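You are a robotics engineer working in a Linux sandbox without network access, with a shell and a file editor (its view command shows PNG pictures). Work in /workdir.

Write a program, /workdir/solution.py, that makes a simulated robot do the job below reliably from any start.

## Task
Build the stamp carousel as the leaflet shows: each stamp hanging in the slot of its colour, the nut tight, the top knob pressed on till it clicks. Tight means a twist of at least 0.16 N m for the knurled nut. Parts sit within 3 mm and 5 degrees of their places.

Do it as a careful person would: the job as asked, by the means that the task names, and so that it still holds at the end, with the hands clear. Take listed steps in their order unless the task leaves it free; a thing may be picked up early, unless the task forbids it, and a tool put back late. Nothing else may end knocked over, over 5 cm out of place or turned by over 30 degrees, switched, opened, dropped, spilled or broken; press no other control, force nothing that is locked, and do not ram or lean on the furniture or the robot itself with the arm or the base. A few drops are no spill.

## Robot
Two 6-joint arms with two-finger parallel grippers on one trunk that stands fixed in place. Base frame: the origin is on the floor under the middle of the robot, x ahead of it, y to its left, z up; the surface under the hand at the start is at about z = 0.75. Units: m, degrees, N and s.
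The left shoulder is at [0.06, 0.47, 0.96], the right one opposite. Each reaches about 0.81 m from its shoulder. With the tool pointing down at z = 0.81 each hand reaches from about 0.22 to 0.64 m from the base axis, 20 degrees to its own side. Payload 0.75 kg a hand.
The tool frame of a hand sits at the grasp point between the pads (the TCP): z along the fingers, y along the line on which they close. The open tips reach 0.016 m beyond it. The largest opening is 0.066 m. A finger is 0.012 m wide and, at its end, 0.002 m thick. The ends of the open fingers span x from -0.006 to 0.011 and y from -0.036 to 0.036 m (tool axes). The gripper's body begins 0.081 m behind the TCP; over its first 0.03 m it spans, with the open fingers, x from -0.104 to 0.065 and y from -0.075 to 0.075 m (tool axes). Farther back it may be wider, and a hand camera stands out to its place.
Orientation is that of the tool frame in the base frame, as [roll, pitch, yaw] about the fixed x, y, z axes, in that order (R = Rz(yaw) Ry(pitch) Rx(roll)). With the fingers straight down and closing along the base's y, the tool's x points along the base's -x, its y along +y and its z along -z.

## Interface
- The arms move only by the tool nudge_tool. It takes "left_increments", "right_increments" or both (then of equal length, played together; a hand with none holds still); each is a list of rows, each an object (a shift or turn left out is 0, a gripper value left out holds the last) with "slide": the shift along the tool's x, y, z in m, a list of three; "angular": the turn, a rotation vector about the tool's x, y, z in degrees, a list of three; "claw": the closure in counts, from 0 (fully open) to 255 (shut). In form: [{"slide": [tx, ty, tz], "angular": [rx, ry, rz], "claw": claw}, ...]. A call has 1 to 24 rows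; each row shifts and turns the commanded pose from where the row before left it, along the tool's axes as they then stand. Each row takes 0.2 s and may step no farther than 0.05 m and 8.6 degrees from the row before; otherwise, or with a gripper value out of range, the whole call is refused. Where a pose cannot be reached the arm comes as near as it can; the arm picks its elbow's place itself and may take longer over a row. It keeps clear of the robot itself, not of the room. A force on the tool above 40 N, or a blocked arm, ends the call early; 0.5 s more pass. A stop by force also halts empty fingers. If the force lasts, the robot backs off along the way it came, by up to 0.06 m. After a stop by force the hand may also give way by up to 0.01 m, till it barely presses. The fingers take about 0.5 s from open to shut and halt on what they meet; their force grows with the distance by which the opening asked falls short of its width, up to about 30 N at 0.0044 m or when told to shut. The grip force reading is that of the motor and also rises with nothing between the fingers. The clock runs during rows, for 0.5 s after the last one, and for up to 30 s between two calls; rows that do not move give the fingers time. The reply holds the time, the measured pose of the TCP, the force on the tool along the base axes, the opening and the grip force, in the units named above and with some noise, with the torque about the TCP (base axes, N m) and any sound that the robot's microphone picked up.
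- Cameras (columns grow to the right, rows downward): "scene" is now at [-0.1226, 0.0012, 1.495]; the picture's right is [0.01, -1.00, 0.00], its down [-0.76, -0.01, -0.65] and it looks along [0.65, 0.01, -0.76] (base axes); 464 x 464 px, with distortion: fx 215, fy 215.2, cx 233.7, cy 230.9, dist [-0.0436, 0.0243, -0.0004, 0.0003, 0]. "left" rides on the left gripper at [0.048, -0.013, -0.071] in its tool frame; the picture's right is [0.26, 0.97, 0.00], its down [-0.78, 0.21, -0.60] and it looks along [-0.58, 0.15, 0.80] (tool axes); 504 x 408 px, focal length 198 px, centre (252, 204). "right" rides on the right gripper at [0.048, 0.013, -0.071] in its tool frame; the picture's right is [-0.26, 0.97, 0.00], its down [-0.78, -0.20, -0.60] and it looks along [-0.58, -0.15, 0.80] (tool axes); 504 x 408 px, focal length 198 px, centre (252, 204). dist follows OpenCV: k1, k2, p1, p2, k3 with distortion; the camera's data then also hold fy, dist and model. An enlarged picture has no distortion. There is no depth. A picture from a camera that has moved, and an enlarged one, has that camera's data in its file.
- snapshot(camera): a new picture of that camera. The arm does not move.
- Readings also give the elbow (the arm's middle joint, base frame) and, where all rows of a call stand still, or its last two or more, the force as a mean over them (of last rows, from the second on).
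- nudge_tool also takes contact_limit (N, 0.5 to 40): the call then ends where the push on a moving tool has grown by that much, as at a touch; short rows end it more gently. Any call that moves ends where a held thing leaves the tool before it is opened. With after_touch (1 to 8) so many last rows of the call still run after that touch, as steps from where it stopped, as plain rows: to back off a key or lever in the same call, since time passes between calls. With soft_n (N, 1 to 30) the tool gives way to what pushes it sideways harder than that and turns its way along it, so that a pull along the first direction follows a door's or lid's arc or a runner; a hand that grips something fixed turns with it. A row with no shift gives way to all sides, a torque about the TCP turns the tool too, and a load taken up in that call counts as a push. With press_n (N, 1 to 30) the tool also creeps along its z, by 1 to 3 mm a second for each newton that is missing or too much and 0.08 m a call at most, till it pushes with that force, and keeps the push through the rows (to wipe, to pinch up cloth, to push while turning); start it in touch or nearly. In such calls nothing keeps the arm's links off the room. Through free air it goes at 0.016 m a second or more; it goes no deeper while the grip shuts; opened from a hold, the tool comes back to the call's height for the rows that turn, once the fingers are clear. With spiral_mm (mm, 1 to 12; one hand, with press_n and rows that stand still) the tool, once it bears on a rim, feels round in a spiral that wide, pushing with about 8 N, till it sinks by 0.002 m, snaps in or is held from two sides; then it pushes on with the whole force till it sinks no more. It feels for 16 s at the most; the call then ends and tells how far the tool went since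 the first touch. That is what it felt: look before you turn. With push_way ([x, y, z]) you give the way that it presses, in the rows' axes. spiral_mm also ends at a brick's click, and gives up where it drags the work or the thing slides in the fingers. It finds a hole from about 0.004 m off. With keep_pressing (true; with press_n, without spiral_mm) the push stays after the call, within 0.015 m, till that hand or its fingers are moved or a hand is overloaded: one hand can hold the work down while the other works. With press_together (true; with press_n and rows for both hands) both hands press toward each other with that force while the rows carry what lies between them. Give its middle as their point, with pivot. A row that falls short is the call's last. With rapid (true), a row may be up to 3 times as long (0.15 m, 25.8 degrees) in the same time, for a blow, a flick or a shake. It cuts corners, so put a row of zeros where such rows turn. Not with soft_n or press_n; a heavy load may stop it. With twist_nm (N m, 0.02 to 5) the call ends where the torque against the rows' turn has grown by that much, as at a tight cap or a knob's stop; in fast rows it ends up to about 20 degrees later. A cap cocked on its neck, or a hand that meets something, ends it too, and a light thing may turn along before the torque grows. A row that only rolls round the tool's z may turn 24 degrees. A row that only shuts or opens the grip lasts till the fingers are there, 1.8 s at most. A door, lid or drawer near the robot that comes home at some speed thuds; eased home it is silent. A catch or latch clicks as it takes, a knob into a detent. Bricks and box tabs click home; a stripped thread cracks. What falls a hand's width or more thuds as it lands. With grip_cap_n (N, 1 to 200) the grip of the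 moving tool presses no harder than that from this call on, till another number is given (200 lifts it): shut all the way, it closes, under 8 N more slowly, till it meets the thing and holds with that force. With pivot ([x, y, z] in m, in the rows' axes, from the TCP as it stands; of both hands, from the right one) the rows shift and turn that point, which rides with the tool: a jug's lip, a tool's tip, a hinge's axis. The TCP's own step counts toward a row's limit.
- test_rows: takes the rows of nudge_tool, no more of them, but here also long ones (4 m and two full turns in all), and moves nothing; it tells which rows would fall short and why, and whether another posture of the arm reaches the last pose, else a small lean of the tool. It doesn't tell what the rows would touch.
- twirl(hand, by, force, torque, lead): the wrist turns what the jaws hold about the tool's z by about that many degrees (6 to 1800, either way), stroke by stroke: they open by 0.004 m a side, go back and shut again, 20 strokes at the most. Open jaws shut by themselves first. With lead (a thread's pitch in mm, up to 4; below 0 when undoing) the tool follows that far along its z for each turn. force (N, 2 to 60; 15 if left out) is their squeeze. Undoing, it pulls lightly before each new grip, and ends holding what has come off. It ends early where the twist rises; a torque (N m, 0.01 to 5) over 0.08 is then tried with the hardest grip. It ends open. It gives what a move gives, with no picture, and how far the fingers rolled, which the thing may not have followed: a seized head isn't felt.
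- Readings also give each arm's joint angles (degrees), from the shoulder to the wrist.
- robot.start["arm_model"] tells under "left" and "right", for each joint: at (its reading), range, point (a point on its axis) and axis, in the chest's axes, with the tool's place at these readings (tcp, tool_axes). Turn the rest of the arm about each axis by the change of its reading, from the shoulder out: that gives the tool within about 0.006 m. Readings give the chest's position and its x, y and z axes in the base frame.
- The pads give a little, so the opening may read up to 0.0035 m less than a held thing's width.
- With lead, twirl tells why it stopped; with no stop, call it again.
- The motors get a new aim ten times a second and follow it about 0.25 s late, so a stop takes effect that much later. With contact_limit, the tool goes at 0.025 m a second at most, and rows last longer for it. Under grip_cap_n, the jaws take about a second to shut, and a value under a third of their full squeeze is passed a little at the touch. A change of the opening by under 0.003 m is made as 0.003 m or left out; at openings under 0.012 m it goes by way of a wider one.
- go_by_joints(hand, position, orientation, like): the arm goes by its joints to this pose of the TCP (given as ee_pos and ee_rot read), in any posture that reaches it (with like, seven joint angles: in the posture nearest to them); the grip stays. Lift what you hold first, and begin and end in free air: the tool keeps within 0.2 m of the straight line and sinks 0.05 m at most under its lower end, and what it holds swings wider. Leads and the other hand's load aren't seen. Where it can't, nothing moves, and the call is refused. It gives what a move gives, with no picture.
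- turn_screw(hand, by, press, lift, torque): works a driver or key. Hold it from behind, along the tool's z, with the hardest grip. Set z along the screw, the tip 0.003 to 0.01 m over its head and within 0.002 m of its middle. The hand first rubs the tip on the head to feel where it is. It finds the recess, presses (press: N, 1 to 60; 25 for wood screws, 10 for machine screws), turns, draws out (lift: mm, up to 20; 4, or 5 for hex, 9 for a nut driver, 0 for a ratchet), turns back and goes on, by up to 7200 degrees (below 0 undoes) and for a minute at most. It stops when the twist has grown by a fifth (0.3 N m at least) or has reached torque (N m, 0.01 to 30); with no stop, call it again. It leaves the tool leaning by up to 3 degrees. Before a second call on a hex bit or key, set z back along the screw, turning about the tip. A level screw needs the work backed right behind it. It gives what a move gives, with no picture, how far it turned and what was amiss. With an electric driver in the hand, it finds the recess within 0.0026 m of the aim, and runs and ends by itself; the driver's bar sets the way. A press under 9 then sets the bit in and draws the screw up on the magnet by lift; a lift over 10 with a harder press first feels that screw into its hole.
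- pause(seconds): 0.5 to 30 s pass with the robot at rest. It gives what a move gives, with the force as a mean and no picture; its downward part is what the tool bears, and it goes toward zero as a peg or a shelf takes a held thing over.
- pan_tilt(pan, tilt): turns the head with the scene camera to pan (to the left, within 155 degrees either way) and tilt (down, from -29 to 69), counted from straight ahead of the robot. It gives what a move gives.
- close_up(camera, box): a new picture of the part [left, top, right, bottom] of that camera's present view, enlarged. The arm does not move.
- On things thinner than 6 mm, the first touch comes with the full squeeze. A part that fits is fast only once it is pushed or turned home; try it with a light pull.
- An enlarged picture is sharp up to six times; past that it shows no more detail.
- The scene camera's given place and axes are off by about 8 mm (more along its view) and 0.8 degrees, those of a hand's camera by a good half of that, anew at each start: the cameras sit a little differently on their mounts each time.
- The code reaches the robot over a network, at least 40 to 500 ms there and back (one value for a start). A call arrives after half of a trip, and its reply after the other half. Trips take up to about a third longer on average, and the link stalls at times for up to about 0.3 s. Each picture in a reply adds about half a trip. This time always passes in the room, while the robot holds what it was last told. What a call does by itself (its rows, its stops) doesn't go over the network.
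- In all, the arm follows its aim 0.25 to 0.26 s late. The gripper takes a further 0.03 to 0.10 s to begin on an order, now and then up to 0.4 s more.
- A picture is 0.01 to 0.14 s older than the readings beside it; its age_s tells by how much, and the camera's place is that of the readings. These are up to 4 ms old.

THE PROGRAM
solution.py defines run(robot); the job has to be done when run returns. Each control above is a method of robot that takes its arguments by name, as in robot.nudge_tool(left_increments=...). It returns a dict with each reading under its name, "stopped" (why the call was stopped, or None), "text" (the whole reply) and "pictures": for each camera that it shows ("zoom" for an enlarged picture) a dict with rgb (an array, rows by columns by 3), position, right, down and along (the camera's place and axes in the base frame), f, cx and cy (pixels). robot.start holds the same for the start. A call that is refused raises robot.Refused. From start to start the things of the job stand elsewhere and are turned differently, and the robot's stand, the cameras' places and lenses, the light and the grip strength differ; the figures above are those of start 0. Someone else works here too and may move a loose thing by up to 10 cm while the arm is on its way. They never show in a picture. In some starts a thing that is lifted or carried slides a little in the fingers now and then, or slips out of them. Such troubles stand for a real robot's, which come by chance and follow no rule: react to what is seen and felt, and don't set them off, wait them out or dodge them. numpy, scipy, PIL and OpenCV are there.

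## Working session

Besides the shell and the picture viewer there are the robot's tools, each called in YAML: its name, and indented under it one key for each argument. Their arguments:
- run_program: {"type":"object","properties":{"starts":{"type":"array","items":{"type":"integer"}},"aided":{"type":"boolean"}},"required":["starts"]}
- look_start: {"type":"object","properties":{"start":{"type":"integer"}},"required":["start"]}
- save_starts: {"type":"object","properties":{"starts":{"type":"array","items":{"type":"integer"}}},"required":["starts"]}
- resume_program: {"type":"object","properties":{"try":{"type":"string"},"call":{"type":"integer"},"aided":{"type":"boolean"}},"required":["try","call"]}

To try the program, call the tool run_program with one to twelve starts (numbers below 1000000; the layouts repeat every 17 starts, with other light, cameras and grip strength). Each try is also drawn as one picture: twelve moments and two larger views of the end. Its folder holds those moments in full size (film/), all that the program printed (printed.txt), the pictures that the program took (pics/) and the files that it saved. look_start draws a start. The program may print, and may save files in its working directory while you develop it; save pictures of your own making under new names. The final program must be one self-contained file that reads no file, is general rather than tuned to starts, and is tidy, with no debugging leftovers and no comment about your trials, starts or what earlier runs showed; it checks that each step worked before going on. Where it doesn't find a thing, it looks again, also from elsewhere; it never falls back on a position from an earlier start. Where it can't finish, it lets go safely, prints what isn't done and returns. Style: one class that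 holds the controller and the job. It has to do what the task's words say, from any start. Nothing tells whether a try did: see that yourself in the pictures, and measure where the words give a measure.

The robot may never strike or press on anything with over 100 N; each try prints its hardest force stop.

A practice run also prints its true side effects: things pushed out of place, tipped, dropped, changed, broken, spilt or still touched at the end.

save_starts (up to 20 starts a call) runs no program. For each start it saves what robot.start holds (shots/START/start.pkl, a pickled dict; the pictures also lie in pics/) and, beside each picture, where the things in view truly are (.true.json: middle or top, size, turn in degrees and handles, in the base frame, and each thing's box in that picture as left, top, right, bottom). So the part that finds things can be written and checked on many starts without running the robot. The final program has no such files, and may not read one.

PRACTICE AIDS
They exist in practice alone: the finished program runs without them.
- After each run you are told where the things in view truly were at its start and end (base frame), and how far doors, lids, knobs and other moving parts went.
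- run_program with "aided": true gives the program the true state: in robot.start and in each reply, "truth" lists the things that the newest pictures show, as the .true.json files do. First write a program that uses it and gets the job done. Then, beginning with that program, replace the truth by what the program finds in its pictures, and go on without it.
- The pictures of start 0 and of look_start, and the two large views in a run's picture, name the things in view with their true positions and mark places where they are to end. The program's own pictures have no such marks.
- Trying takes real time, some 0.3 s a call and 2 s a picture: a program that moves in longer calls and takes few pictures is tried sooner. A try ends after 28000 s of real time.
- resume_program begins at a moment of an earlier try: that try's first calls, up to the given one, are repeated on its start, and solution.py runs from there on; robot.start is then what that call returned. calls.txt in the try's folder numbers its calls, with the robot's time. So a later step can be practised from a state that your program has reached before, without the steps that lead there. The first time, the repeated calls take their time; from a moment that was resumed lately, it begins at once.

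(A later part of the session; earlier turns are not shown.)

run_program:
  starts: [102,115,114,111,112,110]
  aided: false

```text
start 102: the program ran to its end; ended at 1990 s after 1067 calls; force stops 0; side effects: none; picture: runs/034_start102/film.png
truly, at the start (base frame, m): carousel foot middle [0.494, -0.01, 0.839], turned -68.0 degrees; short sleeve middle [0.375, -0.424, 0.773], turned 49.0 degrees; large slotted disc middle [0.472, 0.395, 0.764], turned -88.0 degrees; knob stamp middle [0.428, -0.317, 0.781], turned -70.0 degrees; knob stamp middle [0.381, -0.13, 0.781], turned -174.0 degrees; knob stamp middle [0.513, -0.257, 0.781], turned -16.0 degrees; knob stamp middle [0.458, -0.412, 0.781], turned 74.0 degrees; knob stamp middle [0.397, -0.264, 0.781], turned -150.0 degrees; knob stamp middle [0.525, -0.138, 0.781], turned 23.0 degrees; long sleeve middle [0.469, -0.362, 0.78], turned 140.0 degrees; small slotted disc middle [0.454, 0.24, 0.764], turned -2.0 degrees; knob stamp middle [0.334, -0.207, 0.776], turned -102.0 degrees; knob stamp middle [0.513, -0.201, 0.781], turned -53.0 degrees; knob stamp middle [0.455, -0.145, 0.781], turned -16.0 degrees; knob stamp middle [0.579, -0.322, 0.776], turned 66.0 degrees; knob stamp middle [0.482, -0.306, 0.781], turned 147.0 degrees
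truly, at the end (base frame, m): carousel foot middle [0.491, -0.034, 0.839], turned -92.0 degrees; large slotted disc middle [0.491, -0.034, 0.814], turned 174.0 degrees; knob stamp middle [0.432, -0.027, 0.802], turned 2.0 degrees; knob stamp middle [0.457, -0.083, 0.802], turned -129.0 degrees; knob stamp middle [0.517, -0.088, 0.802], turned 107.0 degrees; knob stamp middle [0.526, 0.015, 0.802], turned 52.0 degrees; knob stamp middle [0.467, 0.021, 0.802], turned -46.0 degrees; small slotted disc middle [0.491, -0.034, 0.884], turned -132.0 degrees; knob stamp middle [0.462, -0.068, 0.872], turned -125.0 degrees; knob stamp middle [0.506, -0.077, 0.872], turned -5.0 degrees; knob stamp middle [0.535, -0.044, 0.872], turned 81.0 degrees; knob stamp middle [0.521, -0.001, 0.872], turned -112.0 degrees; knob stamp middle [0.477, 0.008, 0.872], turned 22.0 degrees; knob stamp middle [0.448, -0.024, 0.872], turned 82.0 degrees; thrust collar middle [0.491, -0.034, 0.898], turned 174.0 degrees; knurled nut middle [0.491, -0.034, 0.911], turned -165.0 degrees
The carousel is built.

start 115: the program ran to its end; ended at 973 s after 507 calls; force stops 0; side effects: none; picture: runs/034_start115/film.png
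truly, at the start (base frame, m): carousel foot middle [0.46, -0.018, 0.839], turned -103.0 degrees; short sleeve middle [0.495, -0.357, 0.773], turned 34.0 degrees; large slotted disc middle [0.442, 0.333, 0.764], turned -101.0 degrees; knob stamp middle [0.378, -0.323, 0.781], turned 30.0 degrees; knob stamp middle [0.44, -0.324, 0.781], turned -156.0 degrees; knob stamp middle [0.349, -0.186, 0.781], turned -138.0 degrees; knob stamp middle [0.405, -0.201, 0.781], turned 21.0 degrees; knob stamp middle [0.402, -0.252, 0.781], turned -158.0 degrees; knob stamp middle [0.336, -0.134, 0.781], turned -105.0 degrees; long sleeve middle [0.375, -0.452, 0.775], turned 13.0 degrees; small slotted disc middle [0.446, 0.154, 0.764], turned 155.0 degrees; knob stamp middle [0.346, -0.236, 0.781], turned 166.0 degrees; knob stamp middle [0.526, -0.174, 0.776], turned -153.0 degrees; knob stamp middle [0.405, -0.145, 0.781], turned -16.0 degrees; knob stamp middle [0.463, -0.459, 0.776], turned -91.0 degrees; knob stamp middle [0.457, -0.202, 0.781], turned -130.0 degrees
truly, at the end (base frame, m): carousel foot middle [0.459, -0.02, 0.839], turned -102.0 degrees; large slotted disc middle [0.459, -0.019, 0.814], turned -44.0 degrees; knob stamp middle [0.503, -0.06, 0.802], turned 176.0 degrees; knob stamp middle [0.516, -0.002, 0.802], turned 67.0 degrees; knob stamp middle [0.473, 0.039, 0.802], turned 107.0 degrees; knob stamp middle [0.415, 0.023, 0.802], turned -26.0 degrees; knob stamp middle [0.402, -0.036, 0.802], turned -141.0 degrees; knob stamp middle [0.444, -0.077, 0.802], turned -110.0 degrees; long sleeve middle [0.459, -0.02, 0.849], turned 70.0 degrees; small slotted disc middle [0.464, 0.326, 0.764], turned 175.0 degrees; knob stamp middle [0.346, -0.236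, 0.781], turned 166.0 degrees; knob stamp middle [0.526, -0.174, 0.776], turned -153.0 degrees; knob stamp middle [0.405, -0.145, 0.781], turned -16.0 degrees; knob stamp middle [0.463, -0.459, 0.776], turned -91.0 degrees; knob stamp middle [0.457, -0.202, 0.781], turned -130.0 degrees; knob stamp middle [0.282, -0.316, 0.776], turned -56.0 degrees
Not done: thread the small disc; fill the small disc; thread the washer; tighten the nut; press on the knob

start 114: the program ran to its end; ended at 2461 s after 1258 calls; force stops 0; side effects: none; picture: runs/034_start114/film.png
truly, at the start (base frame, m): carousel foot middle [0.565, 0.177, 0.839], turned -80.0 degrees; short sleeve middle [0.539, -0.237, 0.773], turned 35.0 degrees; large slotted disc middle [0.556, 0.507, 0.764], turned -90.0 degrees; knob stamp middle [0.505, -0.163, 0.781], turned -90.0 degrees; knob stamp middle [0.478, -0.101, 0.781], turned -37.0 degrees; knob stamp middle [0.553, -0.11, 0.781], turned -1.0 degrees; knob stamp middle [0.583, 0.058, 0.776], turned -66.0 degrees; knob stamp middle [0.447, -0.163, 0.781], turned 58.0 degrees; knob stamp middle [0.563, 0.005, 0.781], turned 95.0 degrees; long sleeve middle [0.418, -0.301, 0.775], turned 2.0 degrees; small slotted disc middle [0.556, 0.34, 0.764], turned -90.0 degrees; knob stamp middle [0.382, -0.081, 0.776], turned 101.0 degrees; knob stamp middle [0.591, -0.06, 0.781], turned 74.0 degrees; knob stamp middle [0.509, 0.021, 0.781], turned -143.0 degrees; knob stamp middle [0.563, -0.163, 0.781], turned 21.0 degrees; knob stamp middle [0.539, -0.058, 0.781], turned -64.0 degrees
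truly, at the end (base frame, m): carousel foot middle [0.535, 0.167, 0.839], turned -109.0 degrees; large slotted disc middle [0.535, 0.166, 0.814], turned -88.0 degrees; knob stamp middle [0.537, 0.105, 0.802], turned 106.0 degrees; knob stamp middle [0.533, 0.226, 0.802], turned -85.0 degrees; knob stamp middle [0.483, 0.195, 0.802], turned 61.0 degrees; knob stamp middle [0.485, 0.135, 0.802], turned -142.0 degrees; small slotted disc middle [0.536, 0.166, 0.884], turned 150.0 degrees; knob stamp middle [0.497, 0.188, 0.872], turned 100.0 degrees; knob stamp middle [0.497, 0.143, 0.872], turned 141.0 degrees; knob stamp middle [0.536, 0.121, 0.872], turned -40.0 degrees; knob stamp middle [0.574, 0.143, 0.872], turned -152.0 degrees; knob stamp middle [0.575, 0.188, 0.872], turned 175.0 degrees; knob stamp middle [0.536, 0.21, 0.872], turned 91.0 degrees; thrust collar middle [0.535, 0.166, 0.898], turned 78.0 degrees; knurled nut middle [0.535, 0.167, 0.911], turned 34.0 degrees; top knob middle [0.535, 0.167, 0.932], turned 7.0 degrees
The carousel is built.

start 111: the program ran to its end; ended at 2344 s after 1281 calls; force stops 0; side effects: none; picture: runs/034_start111/film.png
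truly, at the start (base frame, m): carousel foot middle [0.504, 0.086, 0.839], turned -106.0 degrees; short sleeve middle [0.545, -0.313, 0.773], turned -34.0 degrees; large slotted disc middle [0.444, 0.447, 0.764], turned -163.0 degrees; knob stamp middle [0.455, -0.213, 0.781], turned -90.0 degrees; knob stamp middle [0.52, -0.043, 0.781], turned 22.0 degrees; knob stamp middle [0.513, -0.157, 0.781], turned -16.0 degrees; knob stamp middle [0.537, -0.267, 0.781], turned -44.0 degrees; knob stamp middle [0.397, -0.213, 0.781], turned 58.0 degrees; knob stamp middle [0.331, -0.165, 0.776], turned 157.0 degrees; long sleeve middle [0.464, -0.26, 0.78], turned -151.0 degrees; small slotted disc middle [0.43, 0.278, 0.764], turned -89.0 degrees; knob stamp middle [0.397, -0.157, 0.781], turned -90.0 degrees; knob stamp middle [0.513, -0.101, 0.781], turned -53.0 degrees; knob stamp middle [0.447, -0.029, 0.781], turned 82.0 degrees; knob stamp middle [0.513, -0.213, 0.781], turned 21.0 degrees; knob stamp middle [0.453, -0.096, 0.781], turned 0.0 degrees
truly, at the end (base frame, m): carousel foot middle [0.5, 0.097, 0.839], turned -143.0 degrees; large slotted disc middle [0.5, 0.096, 0.814], turned 41.0 degrees; knob stamp middle [0.49, 0.155, 0.802], turned -131.0 degrees; knob stamp middle [0.444, 0.116, 0.802], turned -33.0 degrees; knob stamp middle [0.455, 0.057, 0.802], turned -57.0 degrees; knob stamp middle [0.511, 0.038, 0.802], turned 82.0 degrees; small slotted disc middle [0.5, 0.096, 0.884], turned 133.0 degrees; knob stamp middle [0.469, 0.128, 0.872], turned -92.0 degrees; knob stamp middle [0.456, 0.086, 0.872], turned 5.0 degrees; knob stamp middle [0.487, 0.053, 0.872], turned -170.0 degrees; knob stamp middle [0.53, 0.062, 0.872], turned -154.0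 degrees; knob stamp middle [0.513, 0.138, 0.872], turned 78.0 degrees; thrust collar middle [0.499, 0.096, 0.898], turned 166.0 degrees; knurled nut middle [0.5, 0.097, 0.911], turned -11.0 degrees; top knob middle [0.5, 0.097, 0.932], turned 158.0 degrees; disc tray middle [0.428, 0.37, 0.755], turned -89.0 degrees
The carousel is built.

start 112: the program ran to its end; ended at 2715 s after 1250 calls; force stops 0; side effects: car red on the floor; picture: runs/034_start112/film.png
truly, at the start (base frame, m): carousel foot middle [0.449, 0.148, 0.839], turned -63.0 degrees; short sleeve middle [0.54, -0.232, 0.773], turned -153.0 degrees; large slotted disc middle [0.43, 0.509, 0.764], turned -89.0 degrees; knob stamp middle [0.452, -0.154, 0.781], turned -90.0 degrees; knob stamp middle [0.368, 0.029, 0.781], turned -53.0 degrees; knob stamp middle [0.51, -0.099, 0.781], turned -16.0 degrees; knob stamp middle [0.438, -0.047, 0.781], turned -6.0 degrees; knob stamp middle [0.394, -0.154, 0.781], turned 58.0 degrees; knob stamp middle [0.511, 0.013, 0.781], turned 95.0 degrees; long sleeve middle [0.487, -0.239, 0.78], turned 128.0 degrees; small slotted disc middle [0.432, 0.342, 0.764], turned -89.0 degrees; knob stamp middle [0.367, -0.098, 0.781], turned 23.0 degrees; knob stamp middle [0.511, -0.043, 0.781], turned -53.0 degrees; knob stamp middle [0.433, 0.028, 0.781], turned -21.0 degrees; knob stamp middle [0.51, -0.155, 0.781], turned 21.0 degrees; knob stamp middle [0.452, -0.098, 0.781], turned 58.0 degrees
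truly, at the end (base frame, m): carousel foot middle [0.455, 0.143, 0.839], turned -63.0 degrees; short sleeve middle [0.353, -0.294, 0.758], turned -59.0 degrees; large slotted disc middle [0.43, 0.509, 0.764], turned -89.0 degrees; knob stamp middle [0.362, -0.3, 0.013], turned -60.0 degrees; knob stamp middle [0.372, 0.04, 0.781], turned -55.0 degrees; knob stamp middle [0.511, -0.094, 0.781], turned -18.0 degrees; knob stamp middle [0.44, -0.04, 0.781], turned -8.0 degrees; knob stamp middle [0.418, -0.209, 0.781], turned 24.0 degrees; knob stamp middle [0.515, 0.018, 0.781], turned 93.0 degrees; long sleeve middle [0.499, 0.419, 0.78], turned 61.0 degrees; small slotted disc middle [0.432, 0.342, 0.764], turned -89.0 degrees; knob stamp middle [0.368, -0.088, 0.781], turned 20.0 degrees; knob stamp middle [0.513, -0.038, 0.781], turned -55.0 degrees; knob stamp middle [0.351, 0.02, 0.766], turned -81.0 degrees; knob stamp middle [0.508, -0.149, 0.781], turned 19.0 degrees; knob stamp middle [0.453, -0.091, 0.781], turned 56.0 degrees

start 110: the program ran to its end; ended at 2168 s after 978 calls; force stops 0; side effects: none; picture: runs/034_start110/film.png
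truly, at the start (base frame, m): carousel foot middle [0.461, 0.156, 0.839], turned -88.0 degrees; short sleeve middle [0.291, -0.043, 0.768], turned -158.0 degrees; large slotted disc middle [0.395, 0.504, 0.764], turned -77.0 degrees; knob stamp middle [0.523, 0.048, 0.776], turned -180.0 degrees; knob stamp middle [0.347, 0.005, 0.781], turned -53.0 degrees; knob stamp middle [0.409, -0.106, 0.781], turned 129.0 degrees; knob stamp middle [0.403, 0.059, 0.776], turned 180.0 degrees; knob stamp middle [0.347, -0.163, 0.781], turned 58.0 degrees; knob stamp middle [0.463, 0.005, 0.781], turned 95.0 degrees; long sleeve middle [0.478, -0.303, 0.775], turned -113.0 degrees; small slotted disc middle [0.433, 0.341, 0.764], turned -77.0 degrees; knob stamp middle [0.393, -0.053, 0.781], turned -167.0 degrees; knob stamp middle [0.482, -0.262, 0.781], turned -81.0 degrees; knob stamp middle [0.405, 0.005, 0.781], turned -16.0 degrees; knob stamp middle [0.479, -0.168, 0.781], turned -127.0 degrees; knob stamp middle [0.414, -0.17, 0.781], turned 66.0 degrees
truly, at the end (base frame, m): carousel foot middle [0.461, 0.156, 0.839], turned -88.0 degrees; short sleeve middle [0.309, -0.514, 0.758], turned 74.0 degrees; large slotted disc middle [0.395, 0.504, 0.764], turned -77.0 degrees; knob stamp middle [0.257, 0.088, 0.762], turned -76.0 degrees; knob stamp middle [0.349, 0.007, 0.781], turned -53.0 degrees; knob stamp middle [0.411, -0.104, 0.781], turned 130.0 degrees; knob stamp middle [0.403, 0.059, 0.776], turned 180.0 degrees; knob stamp middle [0.35, -0.161, 0.781], turned 58.0 degrees; knob stamp middle [0.466, 0.007, 0.781], turned 88.0 degrees; long sleeve middle [0.329, -0.072, 0.763], turned 155.0 degrees; small slotted disc middle [0.433, 0.341, 0.764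], turned -77.0 degrees; knob stamp middle [0.395, -0.051, 0.781], turned -167.0 degrees; knob stamp middle [0.485, -0.26, 0.781], turned -81.0 degrees; knob stamp middle [0.413, -0.038, 0.768], turned 8.0 degrees; knob stamp middle [0.481, -0.166, 0.781], turned -127.0 degrees; knob stamp middle [0.416, -0.168, 0.781], turned 66.0 degrees
```

```bash
cd /workdir; ls runs | tail -20; wc -l dev/src/*; cat dev/L.sh; cat dev/e11.py
```

```text
031_start33
032_start33
033_start0
033_start1
033_start10
033_start11
033_start2
033_start3
033_start4
033_start5
033_start6
033_start7
033_start8
033_start9
034_start102
034_start110
034_start111
034_start112
034_start114
034_start115
   114 dev/src/00_head.py
    98 dev/src/10_kin.py
   270 dev/src/20_motion.py
   355 dev/src/30_vision.py
    92 dev/src/40_calib.py
   296 dev/src/50_survey.py
   278 dev/src/60_handle.py
   418 dev/src/70_job.py
  1921 total
#!/bin/bash
# L.sh run from to
awk -v a=${2:-0} -v b=${3:-99999} '$1+0>=a && $1+0<=b' runs/$1/log.txt | sed 's/  */ /g' | cut -c1-${4:-170}
def drops(J,names,seed):
    rng=np.random.default_rng(seed)
    def drop(name):
        J.ready(name); t=J.things[name]; arm=J.nearer(t.position); tilt=J.tilt_for(arm,t.kind,t.position+UP*.03)
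        spot=J.free_spot(t,rng.uniform(-.25,.15),[(arm,20)])
        J.pick(arm,name,tilt)
        pose=J.pose(arm,spot+UP*.03,J.tilted(arm.held,tilt+38),rng.uniform(-50,50)); J.travel(arm,J.within_reach(arm,pose))
        log('DROP',name,spot/MM); J.open_to(arm,J.OPENING); J.call('pause',seconds=1)
    def stand(name):
        J.ready(name); f=J.inspect(J.things[name]); log('STANDS',name,f is not None and J.is_upright(f))
        if f is None or not J.is_upright(f): J.lose(J.things[name])
    for name in names:
        try:
            J.done=1; J.attempt(drop,name,2); J.recover(); J.attempt(stand,name,4)
        except J.troubles: log('FAILED',name)
def run(robot):
    J=begin(robot)
    try:
        J.attempt(J.prepare,'parts',2); J.done=1; d=np.hypot(*(J.things['foot'].position-J.left.shoulder)[:2]); log('cwd',_os.getcwd(),d)
        if d<.53: drops(J,['red','long sleeve','black','short sleeve','white','knob'],int(d*1e4))
        else: J.work()
    except Exception: log('CRASH',_tb.format_exc()); print('CRASH',_tb.format_exc()[-300:])
    J.save('end'); _overlay(J,J.look(J.head,J.tip()-UP*.08,.11),[],'end')
```

```bash
cd /workdir; cat dev/src/00_head* dev/src/10_kin* dev/src/20_motion*
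```

```text
"""Builds the stamp carousel with two soft arms, guided by their cameras.

The cameras and arms are calibrated against the parts first. Every part is then
found by fitting its outline to the pictures, picked up, checked in the hand,
put in its place and checked there.
"""
from itertools import product
from types import SimpleNamespace as Record

import cv2
import numpy as np
from scipy.optimize import linear_sum_assignment
from scipy.spatial.transform import Rotation

MM = 1e-3
DEG = np.pi / 180
UP = np.array([0.0, 0.0, 1.0])


class StampCarousel:
    """The controller of the robot and the job."""

    DESK = 0.750
    TRAY = 0.755
    RIM = 0.765
    ABOVE_PARTS = 0.805
    ABOVE_CLUTTER = 0.845
    OPENING = 0.066
    PLAY = 0.014
    EASY_TILT = 28
    HAND = 0.2
    STRETCH = 0.58
    FOLDED = 0.21
    STRAIGHT_ELBOW = 24 * DEG
    STRAIGHT_WRIST = 28 * DEG
    STIFFNESS = np.array([43, 265, 227, 10, 37, 10])
    # Round parts in mm: the convex bodies that they are turned from, and circles on these, all as (radius, height).
    CAP = [(11, -17.8), (11, -2.1), (10.7, -1.05), (9.95, -0.3), (8.9, 0)]
    HUB = [(15, 6), (15, 19.6)]
    PARTS = {
        "stamp": ([[(12.6, 0), (14, 2), (14, 10.4), (13.6, 11.4), (12.8, 11.9)], [(4.25, 16), (4.25, 34)],
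                   [(radius, height + 52) for radius, height in CAP]], [(5.3, 52)]),
        "cap": ([CAP], [(6.5, 0)]),
        "dot": ([], [(7, 0)]),
        "short sleeve": ([[(9, 0), (9, 36)]], [(4.6, 36), (4.6, 0)]),
        "long sleeve": ([[(9, 0), (9, 50)]], [(4.6, 50), (4.6, 0)]),
        "washer": ([[(12, 0), (12, 8.6)]], [(4.6, 8.6)]),
        "nut": ([[(14.8, 4), (14.8, 14)], [(7, 0), (7, 4)]], [(4.5, 13.8), (4.3, 0)]),
        "knob": ([[(8, 0), (12, 4), (13, 15), (11, 22), (5.8, 25.4), (0.5, 26)]], [(4.3, 0)]),
        "foot": ([[(61, 0), (61, 7.5)], [(4, 18), (4, 177.7)]], []),
        "post": ([[(4, -40), (4, -1), (3, 0)]], [(3, 0)]),
        "large disc": ([HUB], [(4.5, 19.6)]),
        "small disc": ([HUB], [(4.5, 19.6)]),
        "large disc rim": ([HUB], [(4.5, 19.6), (75, 6)]),
        "small disc rim": ([HUB], [(4.5, 19.6), (60, 6)]),
    }
    # The circle (radius, height) on which a part shows its colour.
    PAINT = {"stamp": (8.3, 52), "cap": (8.3, 0), "dot": (3.5, 0), "short sleeve": (7, 36), "long sleeve": (7, 50),
             "washer": (8.3, 8.6), "nut": (10, 14), "knob": (8, 23)}
    # A usual reading of the white of a stamp's label, and colours in per cent of it.
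    WHITE = np.array([190, 188, 180])
    COLOURS = {
        "red": (70, 25, 23), "orange": (91, 55, 28), "yellow": (93, 81, 26), "green": (29, 53, 31),
        "blue": (24, 36, 69), "purple": (45, 32, 62), "pink": (88, 58, 71), "teal": (23, 56, 58),
        "white": (92, 92, 92), "brown": (42, 30, 24), "gray": (53, 55, 57), "black": (22, 22, 23),
        "short sleeve": (65, 66, 70), "long sleeve": (65, 66, 70), "washer": (100, 100, 100),
        "nut": (58, 46, 20), "knob": (22, 22, 24),
    }
    # The width at which a part is held and how far the fingertips go below its top, in mm.
    GRIPS = {"stamp": (22, 14), "short sleeve": (18, 16), "long sleeve": (18, 18), "washer": (24, 6.5),
             "nut": (29.5, 9.5), "knob": (26, 19), "large disc": (30, 11.5), "small disc": (30, 11.5)}
    # Leans in degrees at which a part that is not upright comes to rest.
    FALLEN = {"stamp": (94, 180), "short sleeve": (90,), "long sleeve": (90,), "nut": (180,), "knob": (90, 150)}
    REVERSIBLE = ("short sleeve", "long sleeve", "washer")
    STACK = ("short sleeve", "large disc", "long sleeve", "small disc", "washer", "nut", "knob")
    # Radii in mm of a disc's rim, of the seats in its slots and of the ring of dots, the dots' own
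    # radius, and the slots' colours, anticlockwise from above.
    DISCS = {
        "large disc": Record(rim=75, seat=60, ring=39.5, dot=7.4,
                             colours=("red", "orange", "yellow", "green", "blue", "purple")),
        "small disc": Record(rim=60, seat=45, ring=26, dot=6.5,
                             colours=("pink", "teal", "white", "brown", "gray", "black")),
    }
    PITCH = 1.25
    THREAD = 10
    TIGHT = 0.2
    LIFT = 5.5 * MM
    TIPS = 18.5
    DOME = 18
    PLATE = 6
    SHOULDER = 34
    SLOT = 5.2
    # A finger as half spaces (normal in the tool's axes, bound in mm), y counted from its inner face.
    FINGER = np.array([(0, -1, 0, -0.3), (0, 0, 1, 18.5), (1, 0, 0.36, 16), (-1, 0, 0.36, 12), (0, 1, 0.27, 8),
                       (0, 0, -1, 55)])

    def __init__(self, robot):
        self.robot = robot
        self.troubles = (RuntimeError, ValueError, LookupError, cv2.error, robot.Refused)
        self.state = robot.start
        self.things = {}
        self.studied = []
        self.shapes = {kind: self.make_shape(kind) for kind in self.PARTS}
        self.head = Record(name="scene", errors=np.zeros(6),
                           spread=np.r_[[10 * MM] * 3, [1 * DEG] * 3])
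        self.head.lens = self.make_view(self.head, robot.start["pictures"]["scene"])
        self.arms = [self.make_arm(name) for name in ("left", "right")]
        self.left, self.right = self.arms
        self.survey = []
        self.failed_grasps = []
        self.clicked = False
        self.stock = None
        self.back = 0.5
        self.done = 0

    # ------------------------------------------------------------------ kinematics

    @staticmethod
    def spin(vector):
        return cv2.Rodrigues(np.asarray(vector, float))[0]

    @staticmethod
    def angle_of(matrix):
        return cv2.Rodrigues(np.ascontiguousarray(matrix))[0].ravel()

    @staticmethod
    def unit(vectors):
        return vectors / np.maximum(np.linalg.norm(vectors, axis=-1, keepdims=True), 1e-12)

    @staticmethod
    def frame(columns):
        u, _, vt = np.linalg.svd(np.array(columns, float).T)
        return u @ vt

    @staticmethod
    def cross(a, b):
        first, second = [1, 2, 0], [2, 0, 1]
        return a[..., first] * b[..., second] - a[..., second] * b[..., first]

    def make_arm(self, name):
        start = self.robot.start
        model, chest = start["arm_model"][name], np.array(start["chest position"])
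        joints = [0, 1, 3, 4, 5, 6]
        arm = Record(
            name=name, joints=joints, held=None, command=None,
            zero=np.radians(model["at"])[joints], limits=np.radians(model["range"])[joints],
            points=np.array(model["point"])[joints] + chest, axes=self.unit(np.array(model["axis"])[joints]),
            tcp=np.array(model["tcp"]) + chest, tool=self.frame(model["tool_axes"]),
            # Joint offsets, bending of three joints under their load, shift and turn of the camera.
            errors=np.zeros(15),
            spread=np.r_[[2 * DEG] * 6, [0.1 * DEG, 0.2 * DEG, 1 * DEG], [4 * MM] * 3, [0.5 * DEG] * 3])
        arm.shoulder = arm.points[1]
        self.read(arm)
        position, rotation = self.reading(arm)
        picture = start["pictures"][name]
        arm.mount = (rotation.T @ (picture["position"] - position),
                     rotation.T @ self.frame([picture[key] for key in ("right", "down", "along")]))
        arm.lens = self.make_view(arm, picture)
        return arm

    def chain(self, arm, q):
        """The tool's pose at these joint angles, with each joint's axis and a point on it."""
        rotation, shift = np.eye(3), np.zeros(3)
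        axes, points = np.empty((6, 3)), np.empty((6, 3))
        for j in range(6):
            axes[j], points[j] = rotation @ arm.axes[j], rotation @ arm.points[j] + shift
            rotation = rotation @ self.spin(arm.axes[j] * (q[j] - arm.zero[j]))
            shift = points[j] - rotation @ arm.points[j]
        return rotation @ arm.tcp + shift, rotation @ arm.tool, axes, points

    def jacobian(self, point, axes, points):
        return np.vstack([self.cross(axes, point - points).T, axes.T])

    def load(self, arm, q):
        """The torque of the arm's weight on each joint, in N m."""
        _, rotation, axes, points = self.chain(arm, q)
        weights = np.array([7.85, 7.36, 8.34])
        centres = np.array([0.3 * points[1] + 0.7 * points[2], (points[2] + points[4]) / 2,
                            points[4] + 0.08 * rotation[:, 2]])
        torque = np.zeros(6)
        for first, j in enumerate((1, 2, 4)):
            lever = weights[first:] @ (centres[first:] - points[j])
            torque[j] = lever[0] * axes[j, 1] - lever[1] * axes[j, 0]
        return torque

    def bend(self, arm, q):
        """How far each link truly lies from its motor's reading."""
        offset = arm.errors[:6].copy()
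        offset[[1, 2, 4]] += arm.errors[6:9] * self.load(arm, q)[[1, 2, 4]]
        return offset

    def tool(self, arm, q=None):
        """The calibrated pose of the tool."""
        q = arm.q if q is None else q
        return self.chain(arm, q + self.bend(arm, q))[:2]

    def reading(self, arm):
        return (np.array(self.state[arm.name + "_ee_pos"]),
                Rotation.from_euler("xyz", self.state[arm.name + "_ee_rot"], degrees=True).as_matrix())

    def joints_at(self, arm, position, rotation, near):
        """Joint angles close to near that match a pose of the readings."""
        now, turned, axes, points = self.chain(arm, near)
        weight = np.repeat([1 / (0.1 * MM), 1 / (0.04 * DEG)], 3)
        system = self.jacobian(now, axes, points) * weight[:, None]
        miss = np.r_[position - now, self.angle_of(rotation @ turned.T)] * weight
        return near + np.linalg.solve(system.T @ system + np.eye(6) / (0.15 * DEG) ** 2, system.T @ miss)

    def read(self, arm):
        coarse = np.radians(self.state[arm.name + "_joint angles"])[arm.joints]
        arm.q = self.joints_at(arm, *self.reading(arm), coarse)
        arm.width = self.state[arm.name + "_width"]

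    # ------------------------------------------------------------------ motion

    def call(self, control, **arguments):
        self.state = getattr(self.robot, control)(**arguments)
        self.clicked |= any(sound in str(self.state.get("heard")) for sound in ("snap", "click"))
        for arm in self.arms:
            self.read(arm)
            if arm.held:
                position, rotation = self.tool(arm)
                arm.held.thing.position = position + rotation @ arm.held.point
                arm.held.thing.rotation = rotation @ arm.held.rotation
        return self.state

    @staticmethod
    def bare(tilt, reach=0.0):
        """The hold of an empty hand: a point on the tool's axis, and up in the tool's axes at this tilt."""
        return Record(point=np.array([0, 0, reach]), up=-np.array([np.sin(tilt * DEG), 0, np.cos(tilt * DEG)]))

    def pose(self, arm, point, hold, turn=0.0):
        """The pose that has the hold upright at the point, the tool facing away from the shoulder but for turn."""
        side = self.unit(np.array([0, 1.0, 0]) - hold.up[1] * hold.up)
        bearing = np.arctan2(*(point - arm.shoulder)[1::-1]) + turn * DEG
        rotation = self.spin(UP * bearing) @ np.array([self.cross(side, hold.up), side, hold.up])
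        return Record(point=np.array(point, float), rotation=rotation, local=hold.point)

    def stretch(self, arm, pose):
        """How far the wrist is from the shoulder in this pose."""
        return np.linalg.norm(pose.point - pose.rotation @ (pose.local + UP * self.HAND) - arm.shoulder)

    def within_reach(self, arm, pose, slack=8 * MM):
        """The pose, drawn toward the shoulder as far as is needed to reach it."""
        wrist = pose.point - pose.rotation @ (pose.local + UP * self.HAND) - arm.shoulder
        beyond = np.hypot(*wrist[:2]) - np.sqrt(max((self.STRETCH + slack - 1e-6) ** 2 - wrist[2] ** 2, 0))
        return Record(point=pose.point - max(beyond, 0) * self.unit(wrist * [1, 1, 0]),
                      rotation=pose.rotation, local=pose.local)

    def solve(self, arm, pose, q):
        """Joint readings for a pose. Its turn about the vertical gives way to keep the forearm's roll small."""
        weight = 1 / np.array([0.1 * MM] * 3 + [0.1 * DEG, 0.1 * DEG, 8 * DEG])
        roll = np.eye(6)[3] / (20 * DEG) ** 2
        for _ in range(15):
            true = q + self.bend(arm, q)
            position, rotation, axes, points = self.chain(arm, true)
            point = position + rotation @ pose.local
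            lean = self.cross(rotation @ pose.rotation[2], UP)
            miss = np.r_[pose.point - point, lean[:2], self.angle_of(pose.rotation @ rotation.T)[2]] * weight
            system = self.jacobian(point, axes, points) * weight[:, None]
            step = np.linalg.solve(system.T @ system + np.diag(roll + 1), system.T @ miss - roll * true)
            q = np.clip(q + step * min(1, 0.3 / np.abs(step).max()), *arm.limits.T)
            q[2] = max(q[2], self.STRAIGHT_ELBOW)
            if np.abs(step).max() < 0.03 * DEG:
                break
        return q

    def comfortable(self, arm, pose):
        """Whether the arm reaches the pose with neither its elbow nor its wrist close to straight."""
        if self.stretch(arm, pose) > self.STRETCH:
            return False
        bearing = np.arctan2(*(pose.point - arm.shoulder)[1::-1])
        q = self.solve(arm, pose, np.radians([0, 20, 90, 0, 70, 0]) + np.eye(6)[0] * self.heading(arm, bearing))
        inside = np.all(np.abs(q - arm.limits.mean(axis=1)) < np.ptp(arm.limits, axis=1) / 2 - 3 * DEG)
        return inside and q[4] > self.STRAIGHT_WRIST and abs(q[3]) < 55 * DEG and q[1] > -50 * DEG

    def heading(self, arm, bearing):
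        """The first joint's reading that points the arm this way."""
        return arm.zero[0] + (bearing - np.arctan2(*(arm.tcp - arm.shoulder)[1::-1])) * np.sign(arm.axes[0, 2])

    def present(self, arm, local):
        position, rotation = self.tool(arm)
        return Record(point=position + rotation @ local, rotation=rotation, local=local)

    def between(self, arm, first, last, pace):
        """Poses from after the first to the last, at most pace apart, on an arc about the shoulder."""
        ends, turns = [], []
        for pose in (first, last):
            x, y, z = pose.point - arm.shoulder
            ends.append(np.array([np.arctan2(y, x), np.hypot(x, y), z]))
            turns.append(self.spin(-UP * ends[-1][0]) @ pose.rotation)
        swing = self.angle_of(turns[1] @ turns[0].T)
        count = int(max(np.linalg.norm(last.point - first.point) / pace,
                        (np.linalg.norm(swing) + abs(ends[1][0] - ends[0][0])) / (pace * 200 * DEG))) + 1
        poses = []
        for share in np.arange(1, count + 1) / count:
            bearing, radius, z = ends[0] + share * (ends[1] - ends[0])
            poses.append(self.within_reach(arm, Record(
                point=arm.shoulder + [radius * np.cos(bearing), radius * np.sin(bearing), z],
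                rotation=self.spin(UP * bearing) @ self.spin(share * swing) @ turns[0], local=last.local)))
        return poses

    def lead(self, arm, q, way):
        """The command that brings the joints to q against their sag and, going this way, their friction."""
        load = self.load(arm, q)
        sag = np.array([0, -0.12 - 0.17 * load[1], -0.1 * load[2], 0, -0.35 * load[4], 0])
        friction = np.array([0.11, 0.5 + 0.087 * abs(load[1]), 0.38, 0.1, 0.15, 0.1])
        return q + (sag + friction * way) * DEG

    def send(self, arm, commands, rest=2, **options):
        """Plays joint commands as rows, rounded as the robot rounds them so that its commanded pose stays known."""
        rows, ends = [], []
        position, rotation = arm.command
        for q in commands:
            goal, turned = self.chain(arm, q)[:2]
            count = int(max(np.linalg.norm(goal - position) / 0.048,
                            np.linalg.norm(self.angle_of(rotation.T @ turned)) / (8.3 * DEG))) + 1
            for left in range(count, 0, -1):
                slide = np.round(rotation.T @ (goal - position) / left, 4)
                angular = np.round(self.angle_of(rotation.T @ turned) / DEG / left, 2)
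                rows.append({"slide": slide.tolist(), "angular": angular.tolist()})
                position, rotation = position + rotation @ slide, rotation @ self.spin(angular * DEG)
                ends.append((position, rotation))
        rows += [{"slide": [0, 0, 0]}] * rest
        ends += [(position, rotation)] * rest
        for first in range(0, len(rows), 24):
            reply = self.call("nudge_tool", **{arm.name + "_increments": rows[first:first + 24]}, **options)
            arm.command = ends[:first + 24][-1]
            if reply["stopped"] or "out of reach" in reply["text"]:
                self.anchor(arm)
                raise RuntimeError(f"the {arm.name} arm stopped: {reply['stopped'] or 'out of reach'}")

    def follow(self, arm, poses, rest=2, push=0.0, **options):
        """Moves through the poses, taking up each joint's friction as it changes its way and pushing down with push N."""
        q, held_at, commands = arm.q, arm.q, []
        for pose in poses:
            pose = self.within_reach(arm, pose, 0.012)
            q = self.solve(arm, pose, q)
            position, rotation = self.tool(arm, q)
            if np.linalg.norm(position + rotation @ pose.local - pose.point) > 8 * MM:
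                raise RuntimeError(f"the {arm.name} arm cannot take a pose")
            way = np.clip((q - held_at) / (0.05 * DEG), -1, 1)
            give = -push * self.jacobian(pose.point, *self.chain(arm, q + self.bend(arm, q))[2:])[2] / self.STIFFNESS
            if not commands and len(poses) > 1:
                commands.append(self.lead(arm, arm.q, 0.9 * way) + give)
            held_at = np.where(np.abs(way) == 1, q, held_at)
            commands.append(self.lead(arm, q, way) + give)
        self.send(arm, commands, rest, **options)

    def miss(self, arm, pose):
        return pose.point - self.present(arm, pose.local).point

    def settle(self, arm, pose, tolerance):
        """Corrects the pose until it is met within the tolerance, in mm sideways and in height."""
        extra = np.zeros(3)
        for _ in range(6):
            miss = self.miss(arm, pose)
            if np.hypot(*miss[:2]) < tolerance[0] * MM and abs(miss[2]) < tolerance[1] * MM:
                return
            if np.linalg.norm(miss) > 9 * MM:
                raise RuntimeError(f"the {arm.name} arm does not get to its place")
            extra = 0.7 * extra + 0.4 * np.clip(miss, -3 * MM, 3 * MM)
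            self.follow(arm, [self.shifted(pose, share * (extra + miss) - miss) for share in (0.3, 0.6, 0.85, 1)])

    def move(self, arm, pose, pace=0.008, tolerance=None, **options):
        """Goes straight to a pose nearby, pace metres a row."""
        self.follow(arm, self.between(arm, self.present(arm, pose.local), pose, pace), **options)
        if tolerance:
            self.settle(arm, pose, tolerance)

    @staticmethod
    def shifted(pose, shift):
        return Record(point=pose.point + shift, rotation=pose.rotation, local=pose.local)

    def anchor(self, arm):
        """Gives the arm a known commanded pose where it stands."""
        for q in (self.lead(arm, arm.q, 0), arm.q):
            position, rotation = self.chain(arm, q)[:2]
            position, angles = position.round(4), Rotation.from_matrix(rotation).as_euler("xyz", degrees=True).round(1)
            arm.command = position, Rotation.from_euler("xyz", angles, degrees=True).as_matrix()
            try:
                self.call("go_by_joints", hand=arm.name, position=position.tolist(), orientation=angles.tolist(),
                          like=np.degrees(np.insert(q, 2, 0)).tolist())
                return
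            except self.robot.Refused:
                continue

    def open_to(self, arm, width):
        """Sets the opening of the fingers; 0 shuts them with their full force."""
        claw = 255 if width == 0 else int(np.clip(252 * (1 - width / self.OPENING), 0, 252))
        reply = self.call("nudge_tool", **{arm.name + "_increments": [{"claw": claw}, {"claw": claw}]})
        if reply["stopped"]:
            self.anchor(arm)

    # ------------------------------------------------------------------ keeping clear

    def hull(self, arm, width):
        """Points on the gripper, in the tool's axes."""
        x, y, z = arm.mount[0] + arm.errors[-6:-3]
        boxes = [((-27, 30), (-75, 75), (-115, -81)), ((-25, 25), (-30, 30), (-165, -115)),
                 ((-104, -55), (-22, 22), (-142, -100)), ((-55, -25), (-15, 15), (-135, -108)),
                 ((x / MM - 10, x / MM + 19), (y / MM - 13, y / MM + 13), (z / MM - 25, z / MM + 7))]
        for side in (-1, 1):
            for level in (self.TIPS, 8, 0, -10, -20, -30, -40, -50, -65):
                depth = max(level, -50)
                boxes.append(((-11.5 + 0.36 * depth, 15.5 - 0.36 * depth),
                              sorted(side * (width / 2 / MM + np.array([0, 7 - 0.27 * depth]))), (level, level)))
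        points = [np.stack(np.meshgrid(*(np.linspace(low, high, int((high - low + 13) / 14) + 1) for low, high in box)),
                           axis=-1).reshape(-1, 3) for box in boxes]
        return np.vstack(points) * MM

    def obstacles(self, skip=()):
        """Upright cylinders (x, y, radius, top) around all parts that no hand holds."""
        cylinders = [np.zeros(4)]
        for name, thing in self.things.items():
            if name not in skip and thing.place not in ("hand", "lost"):
                axis = thing.rotation[:, 2]
                lean = np.hypot(*axis[:2])
                for radius, bottom, top in self.shapes[thing.kind].bulk:
                    middle, half = thing.position + axis * (bottom + top) / 2, (top - bottom) / 2
                    cylinders.append([*middle[:2], radius + half * lean, middle[2] + half * abs(axis[2]) + radius * lean])
        return np.array(cylinders)

    def clearance(self, poses, points, cylinders, floor=0.0):
        """The least distance between points of the tool, in any of these poses, and the cylinders or the floor.

        The gripper's housing also has to clear whatever stands behind the trays.
        """
        least, housing = 1.0, points[:, 2] < -0.098
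        for pose in poses:
            world = pose.point + (points - pose.local) @ pose.rotation.T
            near = cylinders[np.hypot(*(cylinders[:, :2] - pose.point[:2]).T) < cylinders[:, 2] + 0.3]
            aside = np.hypot(world[:, :1] - near[:, 0], world[:, 1:2] - near[:, 1]) - near[:, 2]
            above = world[:, 2:] - near[:, 3]
            gaps = np.hypot(np.maximum(aside, 0), np.maximum(above, 0)) + np.minimum(np.maximum(aside, above), 0)
            clutter = np.maximum(self.back - world[housing, 0], world[housing, 2] - self.ABOVE_CLUTTER)
            least = min(least, gaps.min(initial=1.0), world[:, 2].min() - floor, clutter.min(initial=1.0))
        return least

    def skin(self, kind):
        """Points on the top and bottom faces of the cylinders around a part, in its own axes."""
        return np.vstack([self.circle(radius, height, 8 * MM)[0] for outer, *heights in self.shapes[kind].bulk
                          for radius in np.arange(outer, 0, -10 * MM) for height in heights])

    def carried(self, arm):
        """Points on the gripper and on what it holds."""
        points, held = self.hull(arm, arm.width), arm.held
        return np.vstack([points, held.point + self.skin(held.thing.kind) @ held.rotation.T]) if held else points

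    def travel(self, arm, goal, margin=0.014, parking=False):
        """Goes to a pose anywhere: up, across and down, no higher than is needed to keep clear of the parts."""
        if not parking:
            self.park(self.other(arm))
        start = self.present(arm, goal.local)
        points, cylinders = self.carried(arm), self.obstacles()
        ends = min(self.clearance([start, goal], points, cylinders) - 2 * MM, margin)
        best = None
        for height in np.arange(max(start.point[2], goal.point[2]), 1.15, 0.015).tolist() or [1.15]:
            tops = [self.within_reach(arm, Record(point=np.r_[pose.point[:2], height], rotation=pose.rotation,
                                                  local=goal.local)) for pose in (start, goal)]
            across = self.between(arm, *tops, 0.012)
            room = min(self.clearance(across, points, cylinders, self.ABOVE_PARTS) - margin,
                       self.clearance(self.between(arm, tops[1], goal, 0.012), points, cylinders) - ends)
            if best is None or room > best[0] + MM:
                best = room, tops
            if room >= 0:
                break
        first, second = best[1]
        poses = []
        for origin, target, pace in ((start, first, 0.022), (first, second, 0.032), (second, goal, 0.02)):
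            if np.linalg.norm(target.point - origin.point) > MM or target is second:
                poses += self.between(arm, origin, target, pace) + [target]
        self.follow(arm, poses[:-1])

    def park(self, arm):
        """Moves the hand beside its shoulder, out of the way of the other hand and of the scene camera."""
        spot = arm.shoulder + [0.24, 0.1 * arm.shoulder[1], 0.06]
        if np.linalg.norm(self.tool(arm)[0] - spot) > 0.03:
            self.travel(arm, self.pose(arm, spot, self.bare(0)), margin=0.03, parking=True)

    def other(self, arm):
        return self.right if arm is self.left else self.left
```

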